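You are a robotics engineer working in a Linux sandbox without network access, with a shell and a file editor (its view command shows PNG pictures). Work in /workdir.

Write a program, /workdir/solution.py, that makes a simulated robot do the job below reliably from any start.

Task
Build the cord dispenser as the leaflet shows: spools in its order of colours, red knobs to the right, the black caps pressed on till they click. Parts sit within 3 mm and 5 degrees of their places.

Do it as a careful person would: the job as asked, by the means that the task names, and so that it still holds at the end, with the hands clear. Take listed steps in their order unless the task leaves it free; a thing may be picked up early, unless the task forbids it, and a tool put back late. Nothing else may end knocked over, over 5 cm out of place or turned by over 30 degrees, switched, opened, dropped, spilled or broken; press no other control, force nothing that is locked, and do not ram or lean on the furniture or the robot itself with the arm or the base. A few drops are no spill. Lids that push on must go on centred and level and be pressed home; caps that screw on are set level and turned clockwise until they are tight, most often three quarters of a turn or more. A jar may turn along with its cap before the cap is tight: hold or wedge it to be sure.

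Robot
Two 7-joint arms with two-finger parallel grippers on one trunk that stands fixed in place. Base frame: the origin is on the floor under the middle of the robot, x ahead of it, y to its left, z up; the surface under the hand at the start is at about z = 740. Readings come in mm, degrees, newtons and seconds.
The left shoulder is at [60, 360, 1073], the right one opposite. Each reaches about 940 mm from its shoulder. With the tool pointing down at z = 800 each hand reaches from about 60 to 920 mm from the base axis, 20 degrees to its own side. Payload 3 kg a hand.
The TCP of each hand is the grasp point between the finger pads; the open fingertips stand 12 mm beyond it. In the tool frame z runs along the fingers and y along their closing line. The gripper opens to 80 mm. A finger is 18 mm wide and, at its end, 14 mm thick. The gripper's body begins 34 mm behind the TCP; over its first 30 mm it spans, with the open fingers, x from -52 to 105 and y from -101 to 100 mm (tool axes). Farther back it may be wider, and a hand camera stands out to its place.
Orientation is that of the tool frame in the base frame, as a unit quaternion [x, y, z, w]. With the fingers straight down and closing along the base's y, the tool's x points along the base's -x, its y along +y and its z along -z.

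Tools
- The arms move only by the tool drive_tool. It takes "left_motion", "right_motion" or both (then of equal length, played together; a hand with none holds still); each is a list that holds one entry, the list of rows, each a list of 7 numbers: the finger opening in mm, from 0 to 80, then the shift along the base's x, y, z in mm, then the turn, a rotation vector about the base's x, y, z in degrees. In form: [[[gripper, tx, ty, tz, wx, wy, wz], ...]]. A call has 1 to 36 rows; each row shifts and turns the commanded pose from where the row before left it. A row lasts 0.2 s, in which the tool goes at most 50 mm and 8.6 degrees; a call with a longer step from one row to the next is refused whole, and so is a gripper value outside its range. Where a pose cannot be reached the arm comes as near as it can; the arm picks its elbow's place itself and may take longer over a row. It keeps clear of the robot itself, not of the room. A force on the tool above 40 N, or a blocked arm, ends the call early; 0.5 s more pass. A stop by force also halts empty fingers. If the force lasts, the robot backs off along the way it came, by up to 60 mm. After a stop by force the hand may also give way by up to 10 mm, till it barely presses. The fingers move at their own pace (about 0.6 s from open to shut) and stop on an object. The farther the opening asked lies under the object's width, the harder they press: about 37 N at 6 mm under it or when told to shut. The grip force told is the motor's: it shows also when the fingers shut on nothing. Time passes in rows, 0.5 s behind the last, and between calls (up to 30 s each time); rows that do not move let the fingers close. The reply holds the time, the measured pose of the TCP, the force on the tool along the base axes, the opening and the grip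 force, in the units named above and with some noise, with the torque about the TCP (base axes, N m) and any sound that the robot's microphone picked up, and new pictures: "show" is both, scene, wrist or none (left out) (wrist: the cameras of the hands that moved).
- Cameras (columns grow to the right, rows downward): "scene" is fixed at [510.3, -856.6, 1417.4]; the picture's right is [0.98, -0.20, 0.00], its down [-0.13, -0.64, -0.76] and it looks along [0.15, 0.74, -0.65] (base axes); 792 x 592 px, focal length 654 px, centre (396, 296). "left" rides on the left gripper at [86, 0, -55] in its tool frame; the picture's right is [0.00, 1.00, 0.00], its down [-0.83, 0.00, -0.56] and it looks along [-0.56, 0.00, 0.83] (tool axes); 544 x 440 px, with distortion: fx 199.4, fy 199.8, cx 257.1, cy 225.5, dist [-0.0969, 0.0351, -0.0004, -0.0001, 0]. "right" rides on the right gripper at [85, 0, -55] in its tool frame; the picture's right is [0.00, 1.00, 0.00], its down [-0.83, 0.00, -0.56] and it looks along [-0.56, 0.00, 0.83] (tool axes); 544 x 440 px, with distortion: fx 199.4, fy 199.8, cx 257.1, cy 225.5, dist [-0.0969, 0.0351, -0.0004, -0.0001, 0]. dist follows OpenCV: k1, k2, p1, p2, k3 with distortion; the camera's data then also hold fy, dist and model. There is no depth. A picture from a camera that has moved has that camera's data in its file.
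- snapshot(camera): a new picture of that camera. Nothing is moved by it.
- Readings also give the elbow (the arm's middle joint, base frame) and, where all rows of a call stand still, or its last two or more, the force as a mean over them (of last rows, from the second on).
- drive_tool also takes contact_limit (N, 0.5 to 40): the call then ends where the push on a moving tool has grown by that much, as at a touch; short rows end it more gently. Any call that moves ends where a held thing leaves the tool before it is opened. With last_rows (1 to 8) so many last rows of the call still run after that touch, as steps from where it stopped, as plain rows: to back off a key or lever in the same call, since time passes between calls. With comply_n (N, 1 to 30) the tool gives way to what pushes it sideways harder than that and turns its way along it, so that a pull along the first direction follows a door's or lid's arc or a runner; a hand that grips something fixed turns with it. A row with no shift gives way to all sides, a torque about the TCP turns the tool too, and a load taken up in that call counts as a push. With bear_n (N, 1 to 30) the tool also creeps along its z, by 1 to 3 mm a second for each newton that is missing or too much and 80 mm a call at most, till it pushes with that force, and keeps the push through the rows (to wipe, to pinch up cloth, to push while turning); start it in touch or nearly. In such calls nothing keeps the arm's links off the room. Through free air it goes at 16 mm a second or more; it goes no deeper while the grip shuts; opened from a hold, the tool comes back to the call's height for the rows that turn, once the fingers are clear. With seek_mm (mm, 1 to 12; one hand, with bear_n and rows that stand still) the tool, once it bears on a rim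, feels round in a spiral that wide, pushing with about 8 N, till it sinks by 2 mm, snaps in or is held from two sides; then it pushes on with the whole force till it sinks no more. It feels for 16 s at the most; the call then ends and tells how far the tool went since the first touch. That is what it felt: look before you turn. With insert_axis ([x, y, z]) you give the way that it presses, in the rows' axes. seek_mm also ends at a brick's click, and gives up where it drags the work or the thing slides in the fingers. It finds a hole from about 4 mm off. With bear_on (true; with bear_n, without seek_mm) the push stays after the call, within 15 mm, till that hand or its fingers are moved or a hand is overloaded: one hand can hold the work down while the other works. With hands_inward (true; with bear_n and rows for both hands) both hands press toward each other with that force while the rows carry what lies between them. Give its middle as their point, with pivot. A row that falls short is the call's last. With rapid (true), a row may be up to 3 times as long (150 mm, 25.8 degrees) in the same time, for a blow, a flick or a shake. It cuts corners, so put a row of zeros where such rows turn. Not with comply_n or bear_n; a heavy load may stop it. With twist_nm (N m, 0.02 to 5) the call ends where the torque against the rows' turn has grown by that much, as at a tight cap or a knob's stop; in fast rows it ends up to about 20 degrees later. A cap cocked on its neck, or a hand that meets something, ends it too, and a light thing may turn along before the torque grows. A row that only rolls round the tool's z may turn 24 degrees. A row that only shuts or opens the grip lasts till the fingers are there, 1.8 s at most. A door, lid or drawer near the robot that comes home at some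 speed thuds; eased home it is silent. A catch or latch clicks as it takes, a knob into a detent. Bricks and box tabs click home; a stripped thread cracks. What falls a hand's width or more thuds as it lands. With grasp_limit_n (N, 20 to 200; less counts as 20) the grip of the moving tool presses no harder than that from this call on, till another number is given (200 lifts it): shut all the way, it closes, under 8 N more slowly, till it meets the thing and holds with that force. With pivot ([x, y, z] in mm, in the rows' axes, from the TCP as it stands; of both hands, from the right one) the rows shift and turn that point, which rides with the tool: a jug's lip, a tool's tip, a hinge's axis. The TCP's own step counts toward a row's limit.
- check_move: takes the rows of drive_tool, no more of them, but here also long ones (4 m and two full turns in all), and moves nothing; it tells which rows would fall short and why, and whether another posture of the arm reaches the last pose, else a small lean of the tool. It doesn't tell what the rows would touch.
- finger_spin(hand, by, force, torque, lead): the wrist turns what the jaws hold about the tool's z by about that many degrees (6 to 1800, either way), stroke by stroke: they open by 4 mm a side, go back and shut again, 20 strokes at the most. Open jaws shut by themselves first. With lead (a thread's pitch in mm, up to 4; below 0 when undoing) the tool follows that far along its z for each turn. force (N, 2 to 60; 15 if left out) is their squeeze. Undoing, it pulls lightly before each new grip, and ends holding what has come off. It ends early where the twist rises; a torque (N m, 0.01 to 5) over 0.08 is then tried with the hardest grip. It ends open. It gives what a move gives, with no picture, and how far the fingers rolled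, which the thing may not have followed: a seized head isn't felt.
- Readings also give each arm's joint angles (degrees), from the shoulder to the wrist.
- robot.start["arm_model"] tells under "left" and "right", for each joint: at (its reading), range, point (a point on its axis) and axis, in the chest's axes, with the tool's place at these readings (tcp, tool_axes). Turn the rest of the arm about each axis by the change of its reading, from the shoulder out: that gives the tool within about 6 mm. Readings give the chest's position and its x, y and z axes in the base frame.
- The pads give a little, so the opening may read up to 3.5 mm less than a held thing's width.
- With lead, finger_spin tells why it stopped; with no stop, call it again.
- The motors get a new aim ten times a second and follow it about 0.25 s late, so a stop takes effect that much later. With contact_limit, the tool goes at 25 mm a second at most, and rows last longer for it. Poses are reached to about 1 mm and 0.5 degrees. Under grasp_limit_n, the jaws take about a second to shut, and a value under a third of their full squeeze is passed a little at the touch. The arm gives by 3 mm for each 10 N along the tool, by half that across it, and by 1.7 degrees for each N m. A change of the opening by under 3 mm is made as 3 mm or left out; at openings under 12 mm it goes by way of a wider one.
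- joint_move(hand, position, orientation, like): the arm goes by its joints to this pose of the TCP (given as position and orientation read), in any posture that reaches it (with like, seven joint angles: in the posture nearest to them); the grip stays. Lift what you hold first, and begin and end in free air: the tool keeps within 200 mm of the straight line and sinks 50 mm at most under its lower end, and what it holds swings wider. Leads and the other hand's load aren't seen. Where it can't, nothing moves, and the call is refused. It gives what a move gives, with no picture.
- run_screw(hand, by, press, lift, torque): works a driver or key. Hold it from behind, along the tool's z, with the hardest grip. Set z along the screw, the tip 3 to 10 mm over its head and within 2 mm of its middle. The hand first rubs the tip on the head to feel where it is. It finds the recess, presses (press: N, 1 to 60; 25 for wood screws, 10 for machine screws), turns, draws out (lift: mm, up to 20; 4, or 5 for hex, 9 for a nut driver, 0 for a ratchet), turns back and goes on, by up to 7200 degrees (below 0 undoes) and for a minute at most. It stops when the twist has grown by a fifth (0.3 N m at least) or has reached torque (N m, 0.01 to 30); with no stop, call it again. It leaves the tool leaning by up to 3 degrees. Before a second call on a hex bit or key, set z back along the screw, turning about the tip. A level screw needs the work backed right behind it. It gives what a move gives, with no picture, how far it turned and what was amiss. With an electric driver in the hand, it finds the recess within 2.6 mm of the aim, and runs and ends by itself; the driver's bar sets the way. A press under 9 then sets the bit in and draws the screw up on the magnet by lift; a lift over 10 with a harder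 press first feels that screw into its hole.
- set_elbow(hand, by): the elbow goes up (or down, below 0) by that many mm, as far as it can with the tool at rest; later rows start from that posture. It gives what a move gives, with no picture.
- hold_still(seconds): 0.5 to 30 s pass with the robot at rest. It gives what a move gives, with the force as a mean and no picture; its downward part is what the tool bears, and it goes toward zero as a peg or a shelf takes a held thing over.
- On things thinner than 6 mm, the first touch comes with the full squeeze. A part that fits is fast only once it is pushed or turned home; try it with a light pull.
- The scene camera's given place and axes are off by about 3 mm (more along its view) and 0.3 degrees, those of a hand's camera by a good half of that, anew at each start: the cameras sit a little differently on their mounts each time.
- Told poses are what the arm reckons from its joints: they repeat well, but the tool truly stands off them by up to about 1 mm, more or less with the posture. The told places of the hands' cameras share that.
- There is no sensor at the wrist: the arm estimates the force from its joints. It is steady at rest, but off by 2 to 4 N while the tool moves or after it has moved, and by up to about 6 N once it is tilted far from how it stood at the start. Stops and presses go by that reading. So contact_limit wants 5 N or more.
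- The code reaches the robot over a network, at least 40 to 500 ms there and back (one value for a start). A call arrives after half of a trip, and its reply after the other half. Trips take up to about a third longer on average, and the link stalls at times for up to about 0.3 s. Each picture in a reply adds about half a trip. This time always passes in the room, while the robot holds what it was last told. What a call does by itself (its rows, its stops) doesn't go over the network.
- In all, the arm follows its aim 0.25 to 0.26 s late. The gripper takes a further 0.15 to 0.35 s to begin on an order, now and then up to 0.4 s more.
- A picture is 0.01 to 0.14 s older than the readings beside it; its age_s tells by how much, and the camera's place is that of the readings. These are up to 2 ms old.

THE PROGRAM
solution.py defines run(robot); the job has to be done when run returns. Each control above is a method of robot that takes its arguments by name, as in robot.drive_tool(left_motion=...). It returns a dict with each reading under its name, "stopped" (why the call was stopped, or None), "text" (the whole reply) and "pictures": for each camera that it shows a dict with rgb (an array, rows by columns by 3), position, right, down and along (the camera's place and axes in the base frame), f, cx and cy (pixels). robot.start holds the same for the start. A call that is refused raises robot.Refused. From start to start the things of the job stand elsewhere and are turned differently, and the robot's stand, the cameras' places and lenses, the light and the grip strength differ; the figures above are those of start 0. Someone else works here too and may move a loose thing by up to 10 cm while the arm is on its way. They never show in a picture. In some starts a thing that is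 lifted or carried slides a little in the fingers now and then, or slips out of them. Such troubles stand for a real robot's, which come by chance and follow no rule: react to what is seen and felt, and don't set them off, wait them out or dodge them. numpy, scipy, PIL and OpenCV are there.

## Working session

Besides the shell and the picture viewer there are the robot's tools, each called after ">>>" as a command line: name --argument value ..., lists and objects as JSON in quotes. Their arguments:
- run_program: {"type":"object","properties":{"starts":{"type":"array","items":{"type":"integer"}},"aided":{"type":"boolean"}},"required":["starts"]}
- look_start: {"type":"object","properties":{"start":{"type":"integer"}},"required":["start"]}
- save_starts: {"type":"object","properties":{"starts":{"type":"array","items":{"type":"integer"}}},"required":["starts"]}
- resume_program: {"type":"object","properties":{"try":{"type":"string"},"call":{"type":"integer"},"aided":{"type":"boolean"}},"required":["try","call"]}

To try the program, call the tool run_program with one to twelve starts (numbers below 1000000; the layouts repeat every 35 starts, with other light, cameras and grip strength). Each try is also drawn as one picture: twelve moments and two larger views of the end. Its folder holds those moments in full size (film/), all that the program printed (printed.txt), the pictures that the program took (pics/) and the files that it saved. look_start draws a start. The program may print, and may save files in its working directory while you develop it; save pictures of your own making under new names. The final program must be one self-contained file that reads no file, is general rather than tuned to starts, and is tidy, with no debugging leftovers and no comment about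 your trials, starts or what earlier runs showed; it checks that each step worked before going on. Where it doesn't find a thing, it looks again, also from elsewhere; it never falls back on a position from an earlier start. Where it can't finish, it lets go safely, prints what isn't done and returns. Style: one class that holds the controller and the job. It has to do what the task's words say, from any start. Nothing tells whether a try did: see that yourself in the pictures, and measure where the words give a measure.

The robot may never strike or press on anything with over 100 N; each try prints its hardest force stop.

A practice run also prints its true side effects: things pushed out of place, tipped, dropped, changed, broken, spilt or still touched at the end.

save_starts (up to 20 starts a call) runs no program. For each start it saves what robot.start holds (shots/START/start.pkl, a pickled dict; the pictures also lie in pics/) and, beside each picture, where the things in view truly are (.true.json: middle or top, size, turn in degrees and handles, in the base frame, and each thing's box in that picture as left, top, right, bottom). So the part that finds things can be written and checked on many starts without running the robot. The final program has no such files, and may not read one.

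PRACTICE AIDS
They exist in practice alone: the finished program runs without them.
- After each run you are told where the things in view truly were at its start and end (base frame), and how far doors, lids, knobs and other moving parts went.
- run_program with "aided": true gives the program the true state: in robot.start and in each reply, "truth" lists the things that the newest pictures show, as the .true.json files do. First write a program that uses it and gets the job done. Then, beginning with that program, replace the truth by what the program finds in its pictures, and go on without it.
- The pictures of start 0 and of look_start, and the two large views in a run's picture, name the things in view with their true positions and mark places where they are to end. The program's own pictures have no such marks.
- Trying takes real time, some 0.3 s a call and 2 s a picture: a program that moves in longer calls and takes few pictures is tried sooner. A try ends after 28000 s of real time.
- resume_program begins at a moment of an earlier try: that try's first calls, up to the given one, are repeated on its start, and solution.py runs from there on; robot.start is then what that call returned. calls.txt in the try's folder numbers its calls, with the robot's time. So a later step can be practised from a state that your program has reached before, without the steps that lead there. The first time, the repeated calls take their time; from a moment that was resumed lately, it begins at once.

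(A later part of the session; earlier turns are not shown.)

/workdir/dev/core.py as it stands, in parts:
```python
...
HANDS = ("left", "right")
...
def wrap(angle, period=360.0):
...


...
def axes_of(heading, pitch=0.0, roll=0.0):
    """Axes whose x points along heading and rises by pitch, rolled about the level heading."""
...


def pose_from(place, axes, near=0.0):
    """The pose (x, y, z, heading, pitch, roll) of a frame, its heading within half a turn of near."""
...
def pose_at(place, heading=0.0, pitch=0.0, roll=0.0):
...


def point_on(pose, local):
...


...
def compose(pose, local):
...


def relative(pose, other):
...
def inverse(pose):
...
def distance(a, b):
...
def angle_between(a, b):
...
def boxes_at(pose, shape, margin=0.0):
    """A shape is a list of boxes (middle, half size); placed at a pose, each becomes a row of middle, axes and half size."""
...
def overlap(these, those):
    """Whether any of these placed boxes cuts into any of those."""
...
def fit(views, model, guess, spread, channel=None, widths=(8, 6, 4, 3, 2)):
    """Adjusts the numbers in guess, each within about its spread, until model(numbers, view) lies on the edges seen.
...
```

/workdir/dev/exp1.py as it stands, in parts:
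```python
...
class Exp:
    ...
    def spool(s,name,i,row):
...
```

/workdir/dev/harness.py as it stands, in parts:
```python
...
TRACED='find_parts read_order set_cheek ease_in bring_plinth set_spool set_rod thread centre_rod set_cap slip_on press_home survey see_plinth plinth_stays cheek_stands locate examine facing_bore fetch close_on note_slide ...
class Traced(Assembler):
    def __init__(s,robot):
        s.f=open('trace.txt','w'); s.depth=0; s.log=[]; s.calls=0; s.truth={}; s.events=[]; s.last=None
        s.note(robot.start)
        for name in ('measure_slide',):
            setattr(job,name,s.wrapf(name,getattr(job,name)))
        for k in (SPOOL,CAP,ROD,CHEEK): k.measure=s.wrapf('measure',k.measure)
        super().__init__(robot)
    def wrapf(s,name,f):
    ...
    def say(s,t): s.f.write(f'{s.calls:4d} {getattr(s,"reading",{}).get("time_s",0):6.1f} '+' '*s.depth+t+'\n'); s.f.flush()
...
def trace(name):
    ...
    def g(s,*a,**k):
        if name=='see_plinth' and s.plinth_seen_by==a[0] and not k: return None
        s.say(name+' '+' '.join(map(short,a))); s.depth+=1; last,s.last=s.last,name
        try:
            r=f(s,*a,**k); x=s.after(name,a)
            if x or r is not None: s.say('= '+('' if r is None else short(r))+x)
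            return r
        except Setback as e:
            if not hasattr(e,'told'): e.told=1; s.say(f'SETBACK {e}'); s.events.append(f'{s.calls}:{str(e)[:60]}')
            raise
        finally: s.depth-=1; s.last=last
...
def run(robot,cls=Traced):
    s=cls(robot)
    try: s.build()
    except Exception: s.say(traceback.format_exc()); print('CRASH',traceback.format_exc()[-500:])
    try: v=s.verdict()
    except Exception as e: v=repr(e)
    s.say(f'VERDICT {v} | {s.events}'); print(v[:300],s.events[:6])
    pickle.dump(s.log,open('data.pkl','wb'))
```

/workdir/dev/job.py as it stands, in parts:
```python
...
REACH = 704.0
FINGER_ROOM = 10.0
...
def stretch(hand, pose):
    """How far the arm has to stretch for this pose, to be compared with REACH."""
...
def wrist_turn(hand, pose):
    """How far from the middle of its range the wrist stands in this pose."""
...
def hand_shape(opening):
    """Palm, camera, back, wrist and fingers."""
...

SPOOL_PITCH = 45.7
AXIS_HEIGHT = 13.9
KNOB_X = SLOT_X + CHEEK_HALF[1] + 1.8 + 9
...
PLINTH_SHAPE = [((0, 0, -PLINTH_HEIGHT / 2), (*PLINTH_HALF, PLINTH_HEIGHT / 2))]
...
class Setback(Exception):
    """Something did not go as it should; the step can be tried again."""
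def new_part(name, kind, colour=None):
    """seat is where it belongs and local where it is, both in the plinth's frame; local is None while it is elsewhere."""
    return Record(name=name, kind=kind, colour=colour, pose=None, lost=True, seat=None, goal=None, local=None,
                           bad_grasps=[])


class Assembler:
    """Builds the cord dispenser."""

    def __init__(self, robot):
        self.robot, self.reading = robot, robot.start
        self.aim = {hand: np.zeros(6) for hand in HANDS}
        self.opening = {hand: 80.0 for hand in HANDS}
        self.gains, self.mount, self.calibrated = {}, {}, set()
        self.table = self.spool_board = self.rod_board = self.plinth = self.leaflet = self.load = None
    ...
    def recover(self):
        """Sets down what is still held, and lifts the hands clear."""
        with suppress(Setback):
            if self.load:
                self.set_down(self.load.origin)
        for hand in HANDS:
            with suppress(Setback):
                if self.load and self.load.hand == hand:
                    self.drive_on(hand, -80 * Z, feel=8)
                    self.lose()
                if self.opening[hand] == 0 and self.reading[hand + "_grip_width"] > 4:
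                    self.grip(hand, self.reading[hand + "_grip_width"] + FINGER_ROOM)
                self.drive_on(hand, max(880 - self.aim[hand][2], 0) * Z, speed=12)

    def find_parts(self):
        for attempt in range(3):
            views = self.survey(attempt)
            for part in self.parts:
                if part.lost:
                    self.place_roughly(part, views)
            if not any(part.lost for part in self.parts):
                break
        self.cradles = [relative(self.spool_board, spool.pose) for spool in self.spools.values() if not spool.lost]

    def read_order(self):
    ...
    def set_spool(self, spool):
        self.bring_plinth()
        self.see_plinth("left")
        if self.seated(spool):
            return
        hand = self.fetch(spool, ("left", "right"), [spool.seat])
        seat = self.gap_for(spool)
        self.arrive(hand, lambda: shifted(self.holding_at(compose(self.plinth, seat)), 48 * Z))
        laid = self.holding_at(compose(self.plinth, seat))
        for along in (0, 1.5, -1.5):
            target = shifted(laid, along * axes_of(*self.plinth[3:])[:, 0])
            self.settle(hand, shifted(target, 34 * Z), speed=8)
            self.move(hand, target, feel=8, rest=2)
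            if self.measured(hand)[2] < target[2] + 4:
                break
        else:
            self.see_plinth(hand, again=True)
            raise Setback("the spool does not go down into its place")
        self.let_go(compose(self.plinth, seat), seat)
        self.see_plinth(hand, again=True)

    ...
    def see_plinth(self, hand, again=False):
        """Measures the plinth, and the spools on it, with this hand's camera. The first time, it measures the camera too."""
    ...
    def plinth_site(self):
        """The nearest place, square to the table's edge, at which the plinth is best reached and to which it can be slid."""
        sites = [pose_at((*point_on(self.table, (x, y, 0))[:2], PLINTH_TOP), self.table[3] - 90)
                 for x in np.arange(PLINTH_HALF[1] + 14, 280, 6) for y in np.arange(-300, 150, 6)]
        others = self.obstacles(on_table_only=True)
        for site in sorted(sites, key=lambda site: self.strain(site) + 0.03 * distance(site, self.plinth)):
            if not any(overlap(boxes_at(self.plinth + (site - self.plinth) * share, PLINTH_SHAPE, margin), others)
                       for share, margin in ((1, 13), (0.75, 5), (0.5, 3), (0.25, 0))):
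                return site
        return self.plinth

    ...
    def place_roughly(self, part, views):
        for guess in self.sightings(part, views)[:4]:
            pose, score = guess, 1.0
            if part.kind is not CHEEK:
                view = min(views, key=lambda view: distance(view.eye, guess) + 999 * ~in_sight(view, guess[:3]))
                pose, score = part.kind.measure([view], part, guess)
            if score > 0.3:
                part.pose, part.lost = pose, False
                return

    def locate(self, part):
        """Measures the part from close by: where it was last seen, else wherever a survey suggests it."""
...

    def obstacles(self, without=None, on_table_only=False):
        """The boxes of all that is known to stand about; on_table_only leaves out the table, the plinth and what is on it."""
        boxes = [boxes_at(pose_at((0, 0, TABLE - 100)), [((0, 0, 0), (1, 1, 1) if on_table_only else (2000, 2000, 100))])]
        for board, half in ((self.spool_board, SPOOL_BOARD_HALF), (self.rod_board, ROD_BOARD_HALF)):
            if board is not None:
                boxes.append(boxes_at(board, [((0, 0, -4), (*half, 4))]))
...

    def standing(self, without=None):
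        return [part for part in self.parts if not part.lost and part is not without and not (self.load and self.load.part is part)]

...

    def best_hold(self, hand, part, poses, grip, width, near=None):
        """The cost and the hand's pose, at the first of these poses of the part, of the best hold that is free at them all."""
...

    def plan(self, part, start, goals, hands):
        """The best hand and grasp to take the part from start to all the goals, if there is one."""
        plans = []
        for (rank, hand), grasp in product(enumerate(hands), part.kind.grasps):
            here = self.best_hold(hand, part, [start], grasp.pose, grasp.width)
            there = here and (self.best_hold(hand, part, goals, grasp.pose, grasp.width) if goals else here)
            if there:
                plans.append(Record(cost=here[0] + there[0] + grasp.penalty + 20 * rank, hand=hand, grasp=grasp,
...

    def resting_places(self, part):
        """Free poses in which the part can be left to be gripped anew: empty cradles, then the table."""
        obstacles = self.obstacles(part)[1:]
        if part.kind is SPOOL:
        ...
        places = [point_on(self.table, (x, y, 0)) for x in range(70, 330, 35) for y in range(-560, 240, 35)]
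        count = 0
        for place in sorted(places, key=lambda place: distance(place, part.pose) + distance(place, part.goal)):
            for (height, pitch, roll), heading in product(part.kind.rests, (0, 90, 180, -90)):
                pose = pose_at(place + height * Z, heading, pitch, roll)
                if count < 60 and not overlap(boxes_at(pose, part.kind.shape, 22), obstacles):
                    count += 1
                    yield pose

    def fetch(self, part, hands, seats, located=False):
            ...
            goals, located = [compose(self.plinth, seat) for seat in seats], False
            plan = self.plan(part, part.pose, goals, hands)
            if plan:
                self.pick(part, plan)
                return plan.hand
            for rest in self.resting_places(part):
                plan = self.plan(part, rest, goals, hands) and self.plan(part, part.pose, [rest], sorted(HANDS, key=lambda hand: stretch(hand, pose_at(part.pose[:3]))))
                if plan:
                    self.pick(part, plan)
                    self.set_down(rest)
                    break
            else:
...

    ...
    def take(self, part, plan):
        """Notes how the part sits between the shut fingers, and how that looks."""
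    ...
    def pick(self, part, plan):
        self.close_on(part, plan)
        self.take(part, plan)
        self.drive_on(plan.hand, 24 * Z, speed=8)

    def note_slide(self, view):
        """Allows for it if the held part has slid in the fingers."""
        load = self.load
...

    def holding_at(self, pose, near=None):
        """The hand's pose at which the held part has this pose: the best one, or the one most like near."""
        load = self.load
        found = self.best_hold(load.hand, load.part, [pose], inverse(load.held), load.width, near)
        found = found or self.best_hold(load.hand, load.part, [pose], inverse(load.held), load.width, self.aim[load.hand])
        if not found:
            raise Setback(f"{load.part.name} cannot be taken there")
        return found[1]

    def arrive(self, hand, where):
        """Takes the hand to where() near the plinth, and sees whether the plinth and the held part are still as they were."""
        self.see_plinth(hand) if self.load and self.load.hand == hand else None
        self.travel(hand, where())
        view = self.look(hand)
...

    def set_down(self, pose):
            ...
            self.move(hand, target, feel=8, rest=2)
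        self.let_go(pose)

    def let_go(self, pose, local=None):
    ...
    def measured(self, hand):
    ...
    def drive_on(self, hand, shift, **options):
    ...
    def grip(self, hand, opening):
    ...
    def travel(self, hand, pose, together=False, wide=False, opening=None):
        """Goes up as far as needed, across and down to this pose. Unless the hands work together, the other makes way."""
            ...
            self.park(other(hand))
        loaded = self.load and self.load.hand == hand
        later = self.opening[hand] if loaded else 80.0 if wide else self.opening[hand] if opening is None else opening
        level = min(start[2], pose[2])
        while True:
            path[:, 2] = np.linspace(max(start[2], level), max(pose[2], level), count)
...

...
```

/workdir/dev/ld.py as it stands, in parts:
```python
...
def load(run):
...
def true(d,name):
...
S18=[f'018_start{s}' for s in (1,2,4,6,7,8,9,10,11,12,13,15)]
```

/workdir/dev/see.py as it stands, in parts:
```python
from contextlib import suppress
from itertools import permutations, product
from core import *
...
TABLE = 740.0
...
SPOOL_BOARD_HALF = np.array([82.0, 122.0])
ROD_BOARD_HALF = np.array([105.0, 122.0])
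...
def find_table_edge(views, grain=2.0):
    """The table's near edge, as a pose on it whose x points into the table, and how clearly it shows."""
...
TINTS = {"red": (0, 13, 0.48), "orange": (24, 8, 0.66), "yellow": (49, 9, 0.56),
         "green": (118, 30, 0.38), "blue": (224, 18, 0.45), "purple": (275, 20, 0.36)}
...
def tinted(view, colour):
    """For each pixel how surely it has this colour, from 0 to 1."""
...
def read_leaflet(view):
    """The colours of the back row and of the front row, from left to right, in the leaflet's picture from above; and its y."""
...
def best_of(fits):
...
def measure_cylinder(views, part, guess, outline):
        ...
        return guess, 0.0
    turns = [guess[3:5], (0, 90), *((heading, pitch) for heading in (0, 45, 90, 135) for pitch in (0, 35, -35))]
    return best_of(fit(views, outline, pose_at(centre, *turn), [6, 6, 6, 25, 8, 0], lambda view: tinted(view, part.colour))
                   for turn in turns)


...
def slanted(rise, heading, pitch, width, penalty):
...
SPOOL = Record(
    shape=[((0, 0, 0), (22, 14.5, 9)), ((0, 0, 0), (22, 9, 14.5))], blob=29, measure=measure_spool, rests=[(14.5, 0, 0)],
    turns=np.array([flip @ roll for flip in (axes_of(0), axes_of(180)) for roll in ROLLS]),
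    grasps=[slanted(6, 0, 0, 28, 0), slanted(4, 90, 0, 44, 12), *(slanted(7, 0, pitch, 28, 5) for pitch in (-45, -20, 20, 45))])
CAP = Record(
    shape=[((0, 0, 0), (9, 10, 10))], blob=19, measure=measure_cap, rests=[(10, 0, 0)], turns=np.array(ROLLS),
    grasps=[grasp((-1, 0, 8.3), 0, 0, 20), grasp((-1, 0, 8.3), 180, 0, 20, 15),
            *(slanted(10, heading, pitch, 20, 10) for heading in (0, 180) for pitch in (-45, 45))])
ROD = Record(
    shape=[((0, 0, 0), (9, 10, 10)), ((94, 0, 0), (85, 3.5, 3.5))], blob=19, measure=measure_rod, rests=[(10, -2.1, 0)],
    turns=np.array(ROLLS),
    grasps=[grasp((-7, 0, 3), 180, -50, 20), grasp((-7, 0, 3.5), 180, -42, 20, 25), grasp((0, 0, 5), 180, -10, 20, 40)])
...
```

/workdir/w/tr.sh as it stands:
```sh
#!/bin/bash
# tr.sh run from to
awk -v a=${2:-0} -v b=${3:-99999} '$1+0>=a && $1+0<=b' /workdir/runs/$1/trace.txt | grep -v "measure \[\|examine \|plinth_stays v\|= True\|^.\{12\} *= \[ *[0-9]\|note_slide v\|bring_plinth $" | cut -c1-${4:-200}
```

```bash
cd /workdir; w/tr.sh 022_start0 215 332 190; python3 - <<'E'
s=open('dev/harness.py').read()
s=s.replace("        s.say(name+' '+' '.join(map(short,a))); s.depth+=1;","        if name in('fetch','bring_plinth','recover','close_on'): s.states.append((s.calls,name,pickle.dumps({k:v for k,v in s.__dict__.items() if k not in('robot','f','log','states','reading')})))\n        s.say(name+' '+' '.join(map(short,a))); s.depth+=1;")
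s=s.replace("s.events=[];","s.events=[]; s.states=[];")
s=s.replace("    pickle.dump(s.log,open('data.pkl','wb'))","    pickle.dump(s.log,open('data.pkl','wb')); pickle.dump(s.states,open('states.pkl','wb'))")
s=s.replace("        for k in (SPOOL,CAP,ROD,CHEEK): k.measure=s.wrapf('measure',k.measure)\n","        for k in (SPOOL,CAP,ROD,CHEEK): k.measure=s.wrapf('measure',k.measure)\n")
s=s.replace("class Traced(Assembler):","""import io
KINDS=dict(SPOOL=SPOOL,CAP=CAP,ROD=ROD,CHEEK=CHEEK)
def dumps(o):
    f=io.BytesIO(); p=pickle.Pickler(f); p.persistent_id=lambda x: next((n for n,k in KINDS.items() if k is x),None); p.dump(o); return f.getvalue()
def state(run,call,name=None):
    c,n,b=[e for e in pickle.load(open(f'/workdir/runs/{run}/states.pkl','rb')) if e[0]<=call and name in(None,e[1])][-1]
    u=pickle.Unpickler(io.BytesIO(b)); u.persistent_load=KINDS.get; s=Assembler.__new__(Assembler); s.__dict__.update(u.load()); return s
class Traced(Assembler):""").replace("name,pickle.dumps({","name,dumps({")
open('dev/harness.py','w').write(s)
E
```

```text
 215  461.3   = [v49 v50] plinth [651.3 -71.  768.4 -90.7] true-est [-0.3  0.  -0.3] orange [  0.8 -28.   14.5   0. ] green [-44.9  28.   14.5   0. ] blue [-0.2 28.  14.5  0. ] purple [46.8 
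 215  461.3 set_spool red spool
 215  461.3  fetch red spool [left right] [[-45.7 -28.   14.5   0.    0.    0. ]]
 215  461.3   locate red spool
 219  471.0    =  [769.4  80.3 765.5  89.9   0.    0. ] true-est [-0.3  0.4 -0.5] yaw 180.0 tilt 90
 219  471.0   close_on red spool plan(right [ 0.  0.  4. 90.  0.  0.] at [768.1  80.3 769.3  -0.1  20.    0. ] cost 59)
 227  494.1    =  w 44.5
 228  495.6   measure_slide v53 -> [[ 1.6 -0.1 -0.1  0.   0.2  0. ] 0.65]
 229  497.6   set_down [812.  -70.  754.5   0.    0.    0. ]
 231  502.4    lose 
 231  502.4      right [799.4 -27.9 827.1  65.4  24.1   0. ] F [1.2, 1.7, 0.5] w 0.0 stopped in row 13 (right hand): the held thing left the tool; the comm 
 231  502.4    SETBACK the red spool slipped out of the fingers
 231  502.4 recover 
 233  505.5 set_spool red spool
 233  505.5  fetch red spool [left right] [[-45.7 -28.   14.5   0.    0.    0. ]]
 233  505.5   locate red spool
 239  521.1    =  [822.4 -24.1 763.6 137.1  90.    0. ] true-est [-1.6  0.2 -0.4] yaw -15.0 tilt 0
 239  521.1   SETBACK no way to grip the red spool
 239  521.1 recover 
 241  529.2 set_spool red spool
 241  529.2  fetch red spool [left right] [[-45.7 -28.   14.5   0.    0.    0. ]]
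 241  529.2   locate red spool
 246  540.3    =  [822.6 -24.2 763.6 144.3  90.    0. ] true-est [-1.6  0.2 -0.6] yaw -15.0 tilt 0
 246  540.3   SETBACK no way to grip the red spool
 246  540.3 recover 
 248  548.6 set_spool yellow spool
 248  548.6  fetch yellow spool [left right] [[ 45.7 -28.   14.5   0.    0.    0. ]]
 248  548.6   locate yellow spool
 252  558.8    survey 0
 258  572.6     = [v60 v61 v62]
 264  591.3    =  [831.5  80.  765.9  90.    0.    0. ] true-est [-1.   0.5  0.1] yaw 179.0 tilt 90
 264  591.3   close_on yellow spool plan(left [ 0.  0.  4. 90.  0.  0.] at [830.5  80.  769.8  -0.   15.    0. ] cost 25)
 272  608.2    =  w 44.6
 273  609.7   measure_slide v65 -> [[ 1.   0.  -0.5 -0.2  0.2  0. ] 0.76]
 274  611.8   set_down [765.1  82.5 769.1  92.7   0.    0. ]
 278  617.2     measure_slide v66 -> [[ 0.3  0.  -0.  -0.   0.   0. ] 0.72]
 278  617.2     =  held-gripped [ 0.  0.  0.  0. -0. -0.] true-est [ 0.3 -0.7 -0.2] yaw 4.0 tilt 90
 284  627.7    let_go [765.1  82.5 769.1  92.7   0.    0. ]
 286  631.8   locate yellow spool
 290  640.0    =  [770.4  83.2 765.5  90.9   0.    0. ] true-est [-0.2  1.4 -0.5] yaw 0.0 tilt 90
 290  640.0   close_on yellow spool plan(left [0. 0. 6. 0. 0. 0.] at [770.4  83.2 771.5 -89.1   0.    0. ] cost 1)
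 298  655.0    =  w 28.1
 299  656.5   measure_slide v69 -> [[-3.7 -0.1  1.9 -0.3 -3.6  0. ] 0.83]
 300  658.5   = left
 304  665.5   measure_slide v70 -> [[ 4.7  0.6  6.2  0.1 -2.3  0. ] 0.28]
 304  665.5   =  held-gripped [ 0.  0.  0.  0. -0.  0.] true-est [ 0.2 -0.8 -4.1] yaw -1.0 tilt 90
 306  670.6  let_go [ 622.7 -116.6  782.9  -90.7    0.     0. ] [ 45.9 -28.   14.5   0.    0.    0. ]
 308  675.2  see_plinth left
 312  683.2   = [v71 v72] plinth [651.3 -71.  768.5 -90.7] true-est [-0.3  0.  -0.3] orange [  0.7 -28.   14.5   0. ] yellow [ 46.4 -28.   14.5   0. ] green [-45.   28.   14.5   0. ] blue [-
 312  683.2 set_spool red spool
 312  683.2  fetch red spool [left right] [[-45.7 -28.   14.5   0.    0.    0. ]]
 312  683.2   locate red spool
 317  695.0    =  [822.2 -23.9 764.2 130.4  90.    0. ] true-est [-2.2  0.2 -0.1] yaw -15.0 tilt 0
 317  695.0   close_on red spool plan(left [-4.9  0.   4.9  0.  45.   0. ] at [ 817.6  -25.7  769.2 -159.6  -45.     0. ] cost 68)
 324  710.6    =  w 28.1
 325  712.1   measure_slide v75 -> [[ 2.6  0.1  2.7  0.  -5.1  0. ] 0.11]
 326  714.1   set_down [817.7  86.4 780.7 100.8  12.2   0. ]
 329  718.5    lose 
 329  718.5      left [ 816.2    3.7  823.4 -140.   -26.1   -0.1] F [1.0, -1.5, 1.4] w 0.0 stopped in row 1 (left hand): the held thing left the tool; the comman 
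 329  718.5    SETBACK the red spool slipped out of the fingers
 329  718.5 recover 
 331  722.3 set_spool red spool
 331  722.3  fetch red spool [left right] [[-45.7 -28.   14.5   0.    0.    0. ]]
 331  722.3   locate red spool
```

```bash
cd /workdir; cat > w/a.py <<'E'
import sys; sys.path.insert(0,'/workdir/dev')
from ld import *
d=load('022_start0')
s=Assembler.__new__(Assembler)
s.table=find_table_edge([e['v'] for e in d[:3]])[0]; rows,panel=read_leaflet(d[3]['v']); print(s.table,panel)
s.leaflet = compose(s.table, pose_at((365, panel + 115, 0), 0, -30))
b=boxes_at(s.leaflet, [((30, 0, 150), (30, 185, 150))]); print(b)
for x,y in ((769,80),(829,80),(829,160)):
  for h in (-90,90):
    p=pose_at((x,y,771.5),h); print(x,y,h,stretch('left',p),wrist_turn('left',p),[overlap(bb[None],b) for bb in boxes_at(p,hand_shape(38))])
E
python3 w/a.py
```

```text
[532.   0. 740.   0.   0.   0.] -278.5825253894804
[[[ 997.98 -163.58  854.9 ]
  [   0.87    0.     -0.5 ]
  [   0.      1.      0.  ]
  [   0.5     0.      0.87]
  [  30.    185.    150.  ]]]
769 80 -90 680.8764882857894 -23.449824964670597 [np.False_, np.False_, np.False_, np.False_, np.False_, np.False_, np.False_, np.False_]
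769 80 90 680.8764882857894 156.5501750353294 [np.False_, np.False_, np.False_, np.False_, np.False_, np.False_, np.False_, np.False_]
829 80 -90 736.4772489251919 -24.992967900823544 [np.False_, np.False_, np.False_, np.False_, np.False_, np.False_, np.False_, np.False_]
829 80 90 736.4772489251919 155.00703209917646 [np.False_, np.False_, np.False_, np.False_, np.False_, np.False_, np.False_, np.False_]
829 160 -90 712.8735993748592 -30.421596534282003 [np.False_, np.False_, np.False_, np.False_, np.False_, np.False_, np.False_, np.False_]
829 160 90 712.8735993748592 149.578403465718 [np.False_, np.False_, np.False_, np.False_, np.False_, np.False_, np.False_, np.False_]
```

View /workdir/start0/pics/000_scene.png

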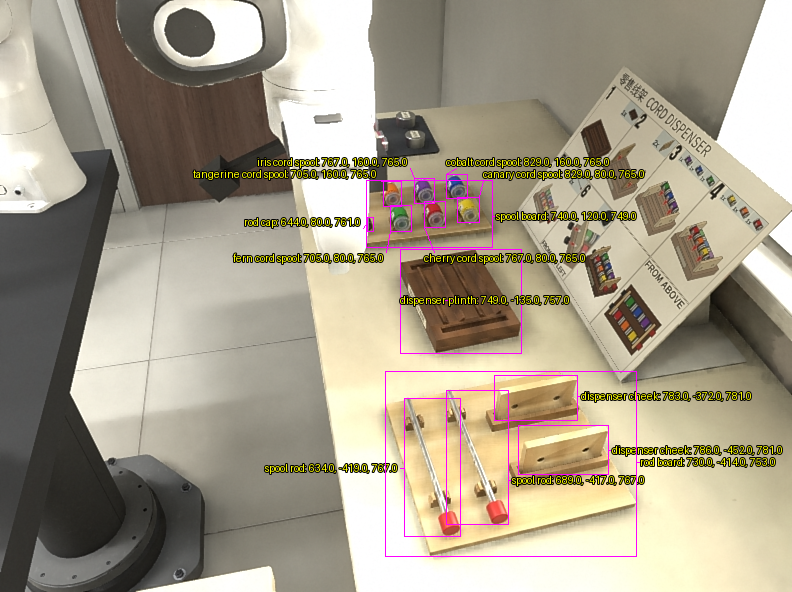

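```bash
cd /workdir; nproc; free -g | head -2; python3 - <<'E'
s=open('dev/see.py').read()
s=s.replace('''    turns = [guess[3:5], (0, 90), *((heading, pitch) for heading in (0, 45, 90, 135) for pitch in (0, 35, -35))]
    return best_of(fit(views, outline, pose_at(centre, *turn), [6, 6, 6, 25, 8, 0], lambda view: tinted(view, part.colour))
                   for turn in turns)
''','''    pitches, spread = ((0, 35, -35), [6, 6, 6, 25, 8, 0]) if len(views) > 1 else ((0,), [6, 6, 0, 25, 0, 0])
    turns = [guess[3:5], (0, 90), *product((0, 45, 90, 135), pitches)]
    return best_of(fit(views, outline, pose_at(centre, *turn), spread, lambda view: tinted(view, part.colour)) for turn in turns)
''')
s=s.replace("rests=[(14.5, 0, 0)],","rests=[(14.5, 0, 0), (19.8, 15, 0), (23.6, 30, 0)],")
s=s.replace("*(slanted(7, 0, pitch, 28, 5) for pitch in (-45, -20, 20, 45))])","*(slanted(7, 0, pitch, 28, 5) for pitch in (-90, -70, -45, -20, 20, 45))])")
open('dev/see.py','w').write(s)
s=open('dev/job.py').read()
s=s.replace('''        self.cradles = [relative(self.spool_board, spool.pose) for spool in self.spools.values() if not spool.lost]
''','')
s=s.replace('''        self.take(part, plan)
        self.drive_on(plan.hand, 24 * Z, speed=8)
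''','''        self.take(part, plan)
        if part.kind is SPOOL and abs(plan.start[2] - CRADLE_LEVEL) < 1.2 and not plan.start[4]:
            self.cradles.append(relative(self.spool_board, plan.start))
        self.drive_on(plan.hand, 24 * Z, speed=8)
''')
s=s.replace("SPOOL_PITCH = 45.7\n","CRADLE_LEVEL = TABLE + 25.3\nSPOOL_PITCH = 45.7\n")
s=s.replace("if self.measured(hand)[2] < target[2] + 4:","if self.measured(hand)[2] < target[2] + 11:")
s=s.replace('''        count = 0
        for place in sorted(places, key=lambda place: distance(place, part.pose) + distance(place, part.goal)):
            for (height, pitch, roll), heading in product(part.kind.rests, (0, 90, 180, -90)):
                pose = pose_at(place + height * Z, heading, pitch, roll)
                if count < 60 and not overlap(boxes_at(pose, part.kind.shape, 22), obstacles):
                    count += 1
                    yield pose
''','''        places.sort(key=lambda place: distance(place, part.pose) + distance(place, part.goal))
        for height, pitch, roll in part.kind.rests:
            poses = (pose_at(place + height * Z, heading, pitch, roll) for place in places for heading in (0, 90, 180, -90))
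            yield from islice((pose for pose in poses if not overlap(boxes_at(pose, part.kind.shape, 22), obstacles)), 48)
''')
s=s.replace('''                plan = self.plan(part, rest, goals, hands) and self.plan(part, part.pose, [rest], sorted(HANDS, key=lambda hand: stretch(hand, pose_at(part.pose[:3]))))
                if plan:
''','''                plan = self.plan(part, part.pose, [rest], nearest)
                if plan and self.plan(part, settled(part, rest), goals, hands):
''')
s=s.replace('''            for rest in self.resting_places(part):
''','''            nearest = sorted(HANDS, key=lambda hand: stretch(hand, pose_at(part.pose[:3])))
            for rest in self.resting_places(part):
''')
s=s.replace('''class Assembler:''','''def settled(part, rest):
    """Where a part comes to lie that is let go aslant."""
    height, pitch, roll = part.kind.rests[0]
    return pose_at((*rest[:2], TABLE + height), rest[3], pitch, roll) if rest[4] > 10 else rest


class Assembler:''')
s=s.replace("        self.let_go(pose)\n","        self.let_go(settled(self.load.part, pose))\n")
open('dev/job.py','w').write(s)
s=open('dev/see.py').read()
s=s.replace("from itertools import permutations, product","from itertools import islice, permutations, product")
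open('dev/see.py','w').write(s)
s=open('dev/harness.py').read()
s=s.replace("print(v[:300],s.events[:6])","print(v[:300],s.events[:6],f'cpu {time.process_time():.0f}')")
open('dev/harness.py','w').write(s)
E
cat > w/a.py <<'E'
import sys; sys.path.insert(0,'/workdir/dev')
from ld import *
for run in ['022_start0']+S18[:5]:
    d=load(run); views=[e['v'] for e in d[:3]]
    s=Assembler.__new__(Assembler); s.table=find_table_edge(views)[0]
    s.spools = {colour: new_part(f"the {colour} spool", SPOOL, colour) for colour in TINTS}
    s.rods = [new_part(f"the {rank} rod", ROD, "red") for rank in ("first", "second")]
    s.caps = [new_part(f"the {rank} cap", CAP, "black") for rank in ("first", "second")]
    s.parts=[*s.spools.values(),*s.rods,*s.caps]; s.spool_board=true(d,'spool board')[0]
    T=[t for e in d[:3] for t in e['truth']]
    out=[]
    for p in s.parts:
        s.place_roughly(p,views)
        if p.lost: out.append(p.name+' lost'); continue
        c=point_on(p.pose,(85,0,0)) if p.kind is ROD else p.pose[:3]
        t=min(T,key=lambda t:distance(np.array(t['centre']),c)); out.append(f"{distance(np.array(t['centre']),c):.0f}/{wrap(p.pose[3]-t['yaw']+90,180):.0f}/{p.pose[4]:.0f}")
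    print(run,out)
E
python3 w/a.py
```

```text
2
               total        used        free      shared  buff/cache   available
Mem:               3           0           3           0           0           3
022_start0 ['1/-0/0', '1/-3/0', '3/-4/0', '1/0/0', '1/-1/0', '1/-0/0', '3/-0/3', '4/1/5', '3/1/0', '3/-2/0']
018_start1 ['2/-2/0', '1/-5/0', '5/-83/0', '2/0/0', '1/-4/0', '7/-71/0', '3/-0/-4', '3/-1/-4', '6/-90/90', '5/-90/80']
018_start2 ['1/2/0', '1/-4/0', '2/4/0', '1/1/0', '9/89/0', '2/-4/0', '1/-0/-0', '2/-0/0', '5/-1/0', '6/1/0']
018_start4 ['3/1/0', '3/-7/0', '3/3/0', '2/2/0', '3/6/0', '2/-2/0', '3/-0/-0', '4/1/4', '19/4/0', '4/-2/0']
018_start6 ['2/-1/0', '1/-3/0', '2/-2/0', '1/-0/0', '2/-4/0', '2/-1/0', '2/-0/-3', '2/-1/-3', '7/2/0', '5/-0/0']
018_start7 ['1/-0/0', '1/-3/0', '1/1/0', '1/1/0', '8/-86/0', '9/-74/0', '2/-1/-3', '6/-1/-2', '20/37/7', '2/-89/90']
```

```bash
cd /workdir; python3 - <<'E'
s=open('dev/job.py').read()
s=s.replace("pose=None, lost=True, seat=None","pose=None, lost=True, rough=True, seat=None")
s=s.replace("                part.pose, part.lost = pose, False\n                return\n","                part.pose, part.lost, part.rough = pose, False, True\n                return\n")
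s=s.replace("                    part.pose, part.lost = pose, False\n                    if not moved","                    part.pose, part.lost, part.rough = pose, False, False\n                    if not moved")
s=s.replace('''            plan = self.plan(part, part.pose, goals, hands)
            if plan:
                self.pick(part, plan)
                return plan.hand
''','''            plan = self.plan(part, part.pose, goals, hands)
            if not plan and self.plan(part, part.pose, goals, hands, hopeful=True):
                for mate in self.standing(part):
                    if mate.rough and distance(mate.pose, part.pose) < 130:
                        self.locate(mate)
                plan = self.plan(part, part.pose, goals, hands)
            if plan:
                self.pick(part, plan)
                return plan.hand
''')
s=s.replace('''    def plan(self, part, start, goals, hands):
        """The best hand and grasp to take the part from start to all the goals, if there is one."""
        plans = []
        for (rank, hand), grasp in product(enumerate(hands), part.kind.grasps):
            here = self.best_hold(hand, part, [start], grasp.pose, grasp.width)
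            there = here and (self.best_hold(hand, part, goals, grasp.pose, grasp.width) if goals else here)
''','''    def plan(self, part, start, goals, hands, hopeful=False):
        """The best hand and grasp to take the part from start to all the goals; hopeful leaves out what is only roughly known."""
        plans, obstacles = [], self.obstacles(lambda mate: mate is part or hopeful and mate.rough)
        for (rank, hand), grasp in product(enumerate(hands), part.kind.grasps):
            here = best_hold(hand, part, [start], grasp.pose, grasp.width, obstacles)
            there = here and (best_hold(hand, part, goals, grasp.pose, grasp.width, obstacles) if goals else here)
''')
a=s.index("    def best_hold("); b=s.index("    def plan(")
s=s[:a]+s[b:]
s=s.replace('''def settled(part''','''def holds(hand, part, poses, grip):
    """All ways for the hand, gripping the part so, to reach it at these poses."""
    frames = axes_of(*poses[0][3:]) @ part.kind.turns @ axes_of(*grip[3:])
    for turn in part.kind.turns[(np.abs(frames[:, 2, 1]) < 0.15) & (frames[:, 2, 2] > 0.45)]:
        way = [pose_from(pose[:3] + axes @ grip[:3], axes @ axes_of(*grip[3:]))
               for pose in poses for axes in [axes_of(*pose[3:]) @ turn]]
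        if all(stretch(hand, hold) < REACH and abs(wrist_turn(hand, hold)) < 150 for hold in way):
            yield way


def best_hold(hand, part, poses, grip, width, obstacles):
    """The cost and the hand's pose, at the first of these poses of the part, of the best hold that is free at them all."""
    def cost(way):
        hold = way[0]
        failures = sum(distance(hold, bad) < 8 and angle_between(hold, bad) < 15 for bad in part.bad_grasps)
        return abs(hold[4]) / 2 + abs(hold[5]) + abs(wrist_turn(hand, hold)) / 25 + 30 * failures

    for way in sorted(holds(hand, part, poses, grip), key=cost):
        if not any(overlap(boxes_at(hold, hand_shape(width + FINGER_ROOM)), obstacles) for hold in way):
            return cost(way), way[0]
    return None


def settled(part''')
a=s.index("    def holding_at("); b=s.index("    def arrive(")
s=s[:a]+'''    def holding_at(self, pose, near=None):
        """The hand's pose at which the held part has this pose: the best one, or the one most like near."""
        load = self.load
        best = near is None and best_hold(load.hand, load.part, [pose], inverse(load.held), load.width, self.obstacles())
        if best:
            return best[1]
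        options = [way[0] for way in holds(load.hand, load.part, [pose], inverse(load.held))]
        if not options:
            raise Setback(f"{load.part.name} cannot be taken there")
        return min(options, key=lambda hold: angle_between(hold, self.aim[load.hand] if near is None else near))

'''+s[b:]
a=s.index("    def obstacles("); b=s.index("    def standing(")
s=s[:a]+'''    def obstacles(self, ignored=lambda part: False, table=True, plinth=True):
        """The boxes of all that is known to stand about."""
        things = [(self.spool_board, [((0, 0, -4), (*SPOOL_BOARD_HALF, 4))]), (self.rod_board, [((0, 0, -4), (*ROD_BOARD_HALF, 4))]),
                  (self.leaflet, [((30, 0, 150), (30, 185, 150))]), (self.plinth if plinth else None, PLINTH_SHAPE),
                  (pose_at(TABLE * Z), [((0, 0, -100 if table else -3000), (2000, 2000, 100))]),
                  *((part.pose, part.kind.shape) for part in self.standing() if not ignored(part))]
        return np.vstack([boxes_at(pose, shape) for pose, shape in things if pose is not None])

'''+s[b:]
s=s.replace("others = self.obstacles(on_table_only=True)","others = self.obstacles(lambda part: part.local is not None, table=False, plinth=False)")
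s=s.replace("obstacles = self.obstacles(part)[1:]","obstacles = self.obstacles(lambda mate: mate is part, table=False)")
s=s.replace('''        self.see_plinth(hand) if self.load and self.load.hand == hand else None
        self.travel(hand, where())''','''        loaded = self.load and self.load.hand == hand
        if loaded:
            self.see_plinth(hand)
        self.travel(hand, where())''').replace('''        if self.load and self.load.hand == hand:
            self.note_slide(view)''','''        if loaded:
            self.note_slide(view)''')
open('dev/job.py','w').write(s)
E
grep -n "obstacles(" dev/job.py; python3 -c "import solution"
```

```text
562:        others = self.obstacles(lambda part: part.local is not None, table=False, plinth=False)
647:    def obstacles(self, ignored=lambda part: False, table=True, plinth=True):
669:        plans, obstacles = [], self.obstacles(lambda mate: mate is part or hopeful and mate.rough)
680:        obstacles = self.obstacles(lambda mate: mate is part, table=False)
759:        best = near is None and best_hold(load.hand, load.part, [pose], inverse(load.held), load.width, self.obstacles())
913:        obstacles = np.vstack([self.obstacles(), boxes_at(pose_at((0, 0, TABLE)), [((0, 0, 0), (2000, 2000, 38))])])
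```

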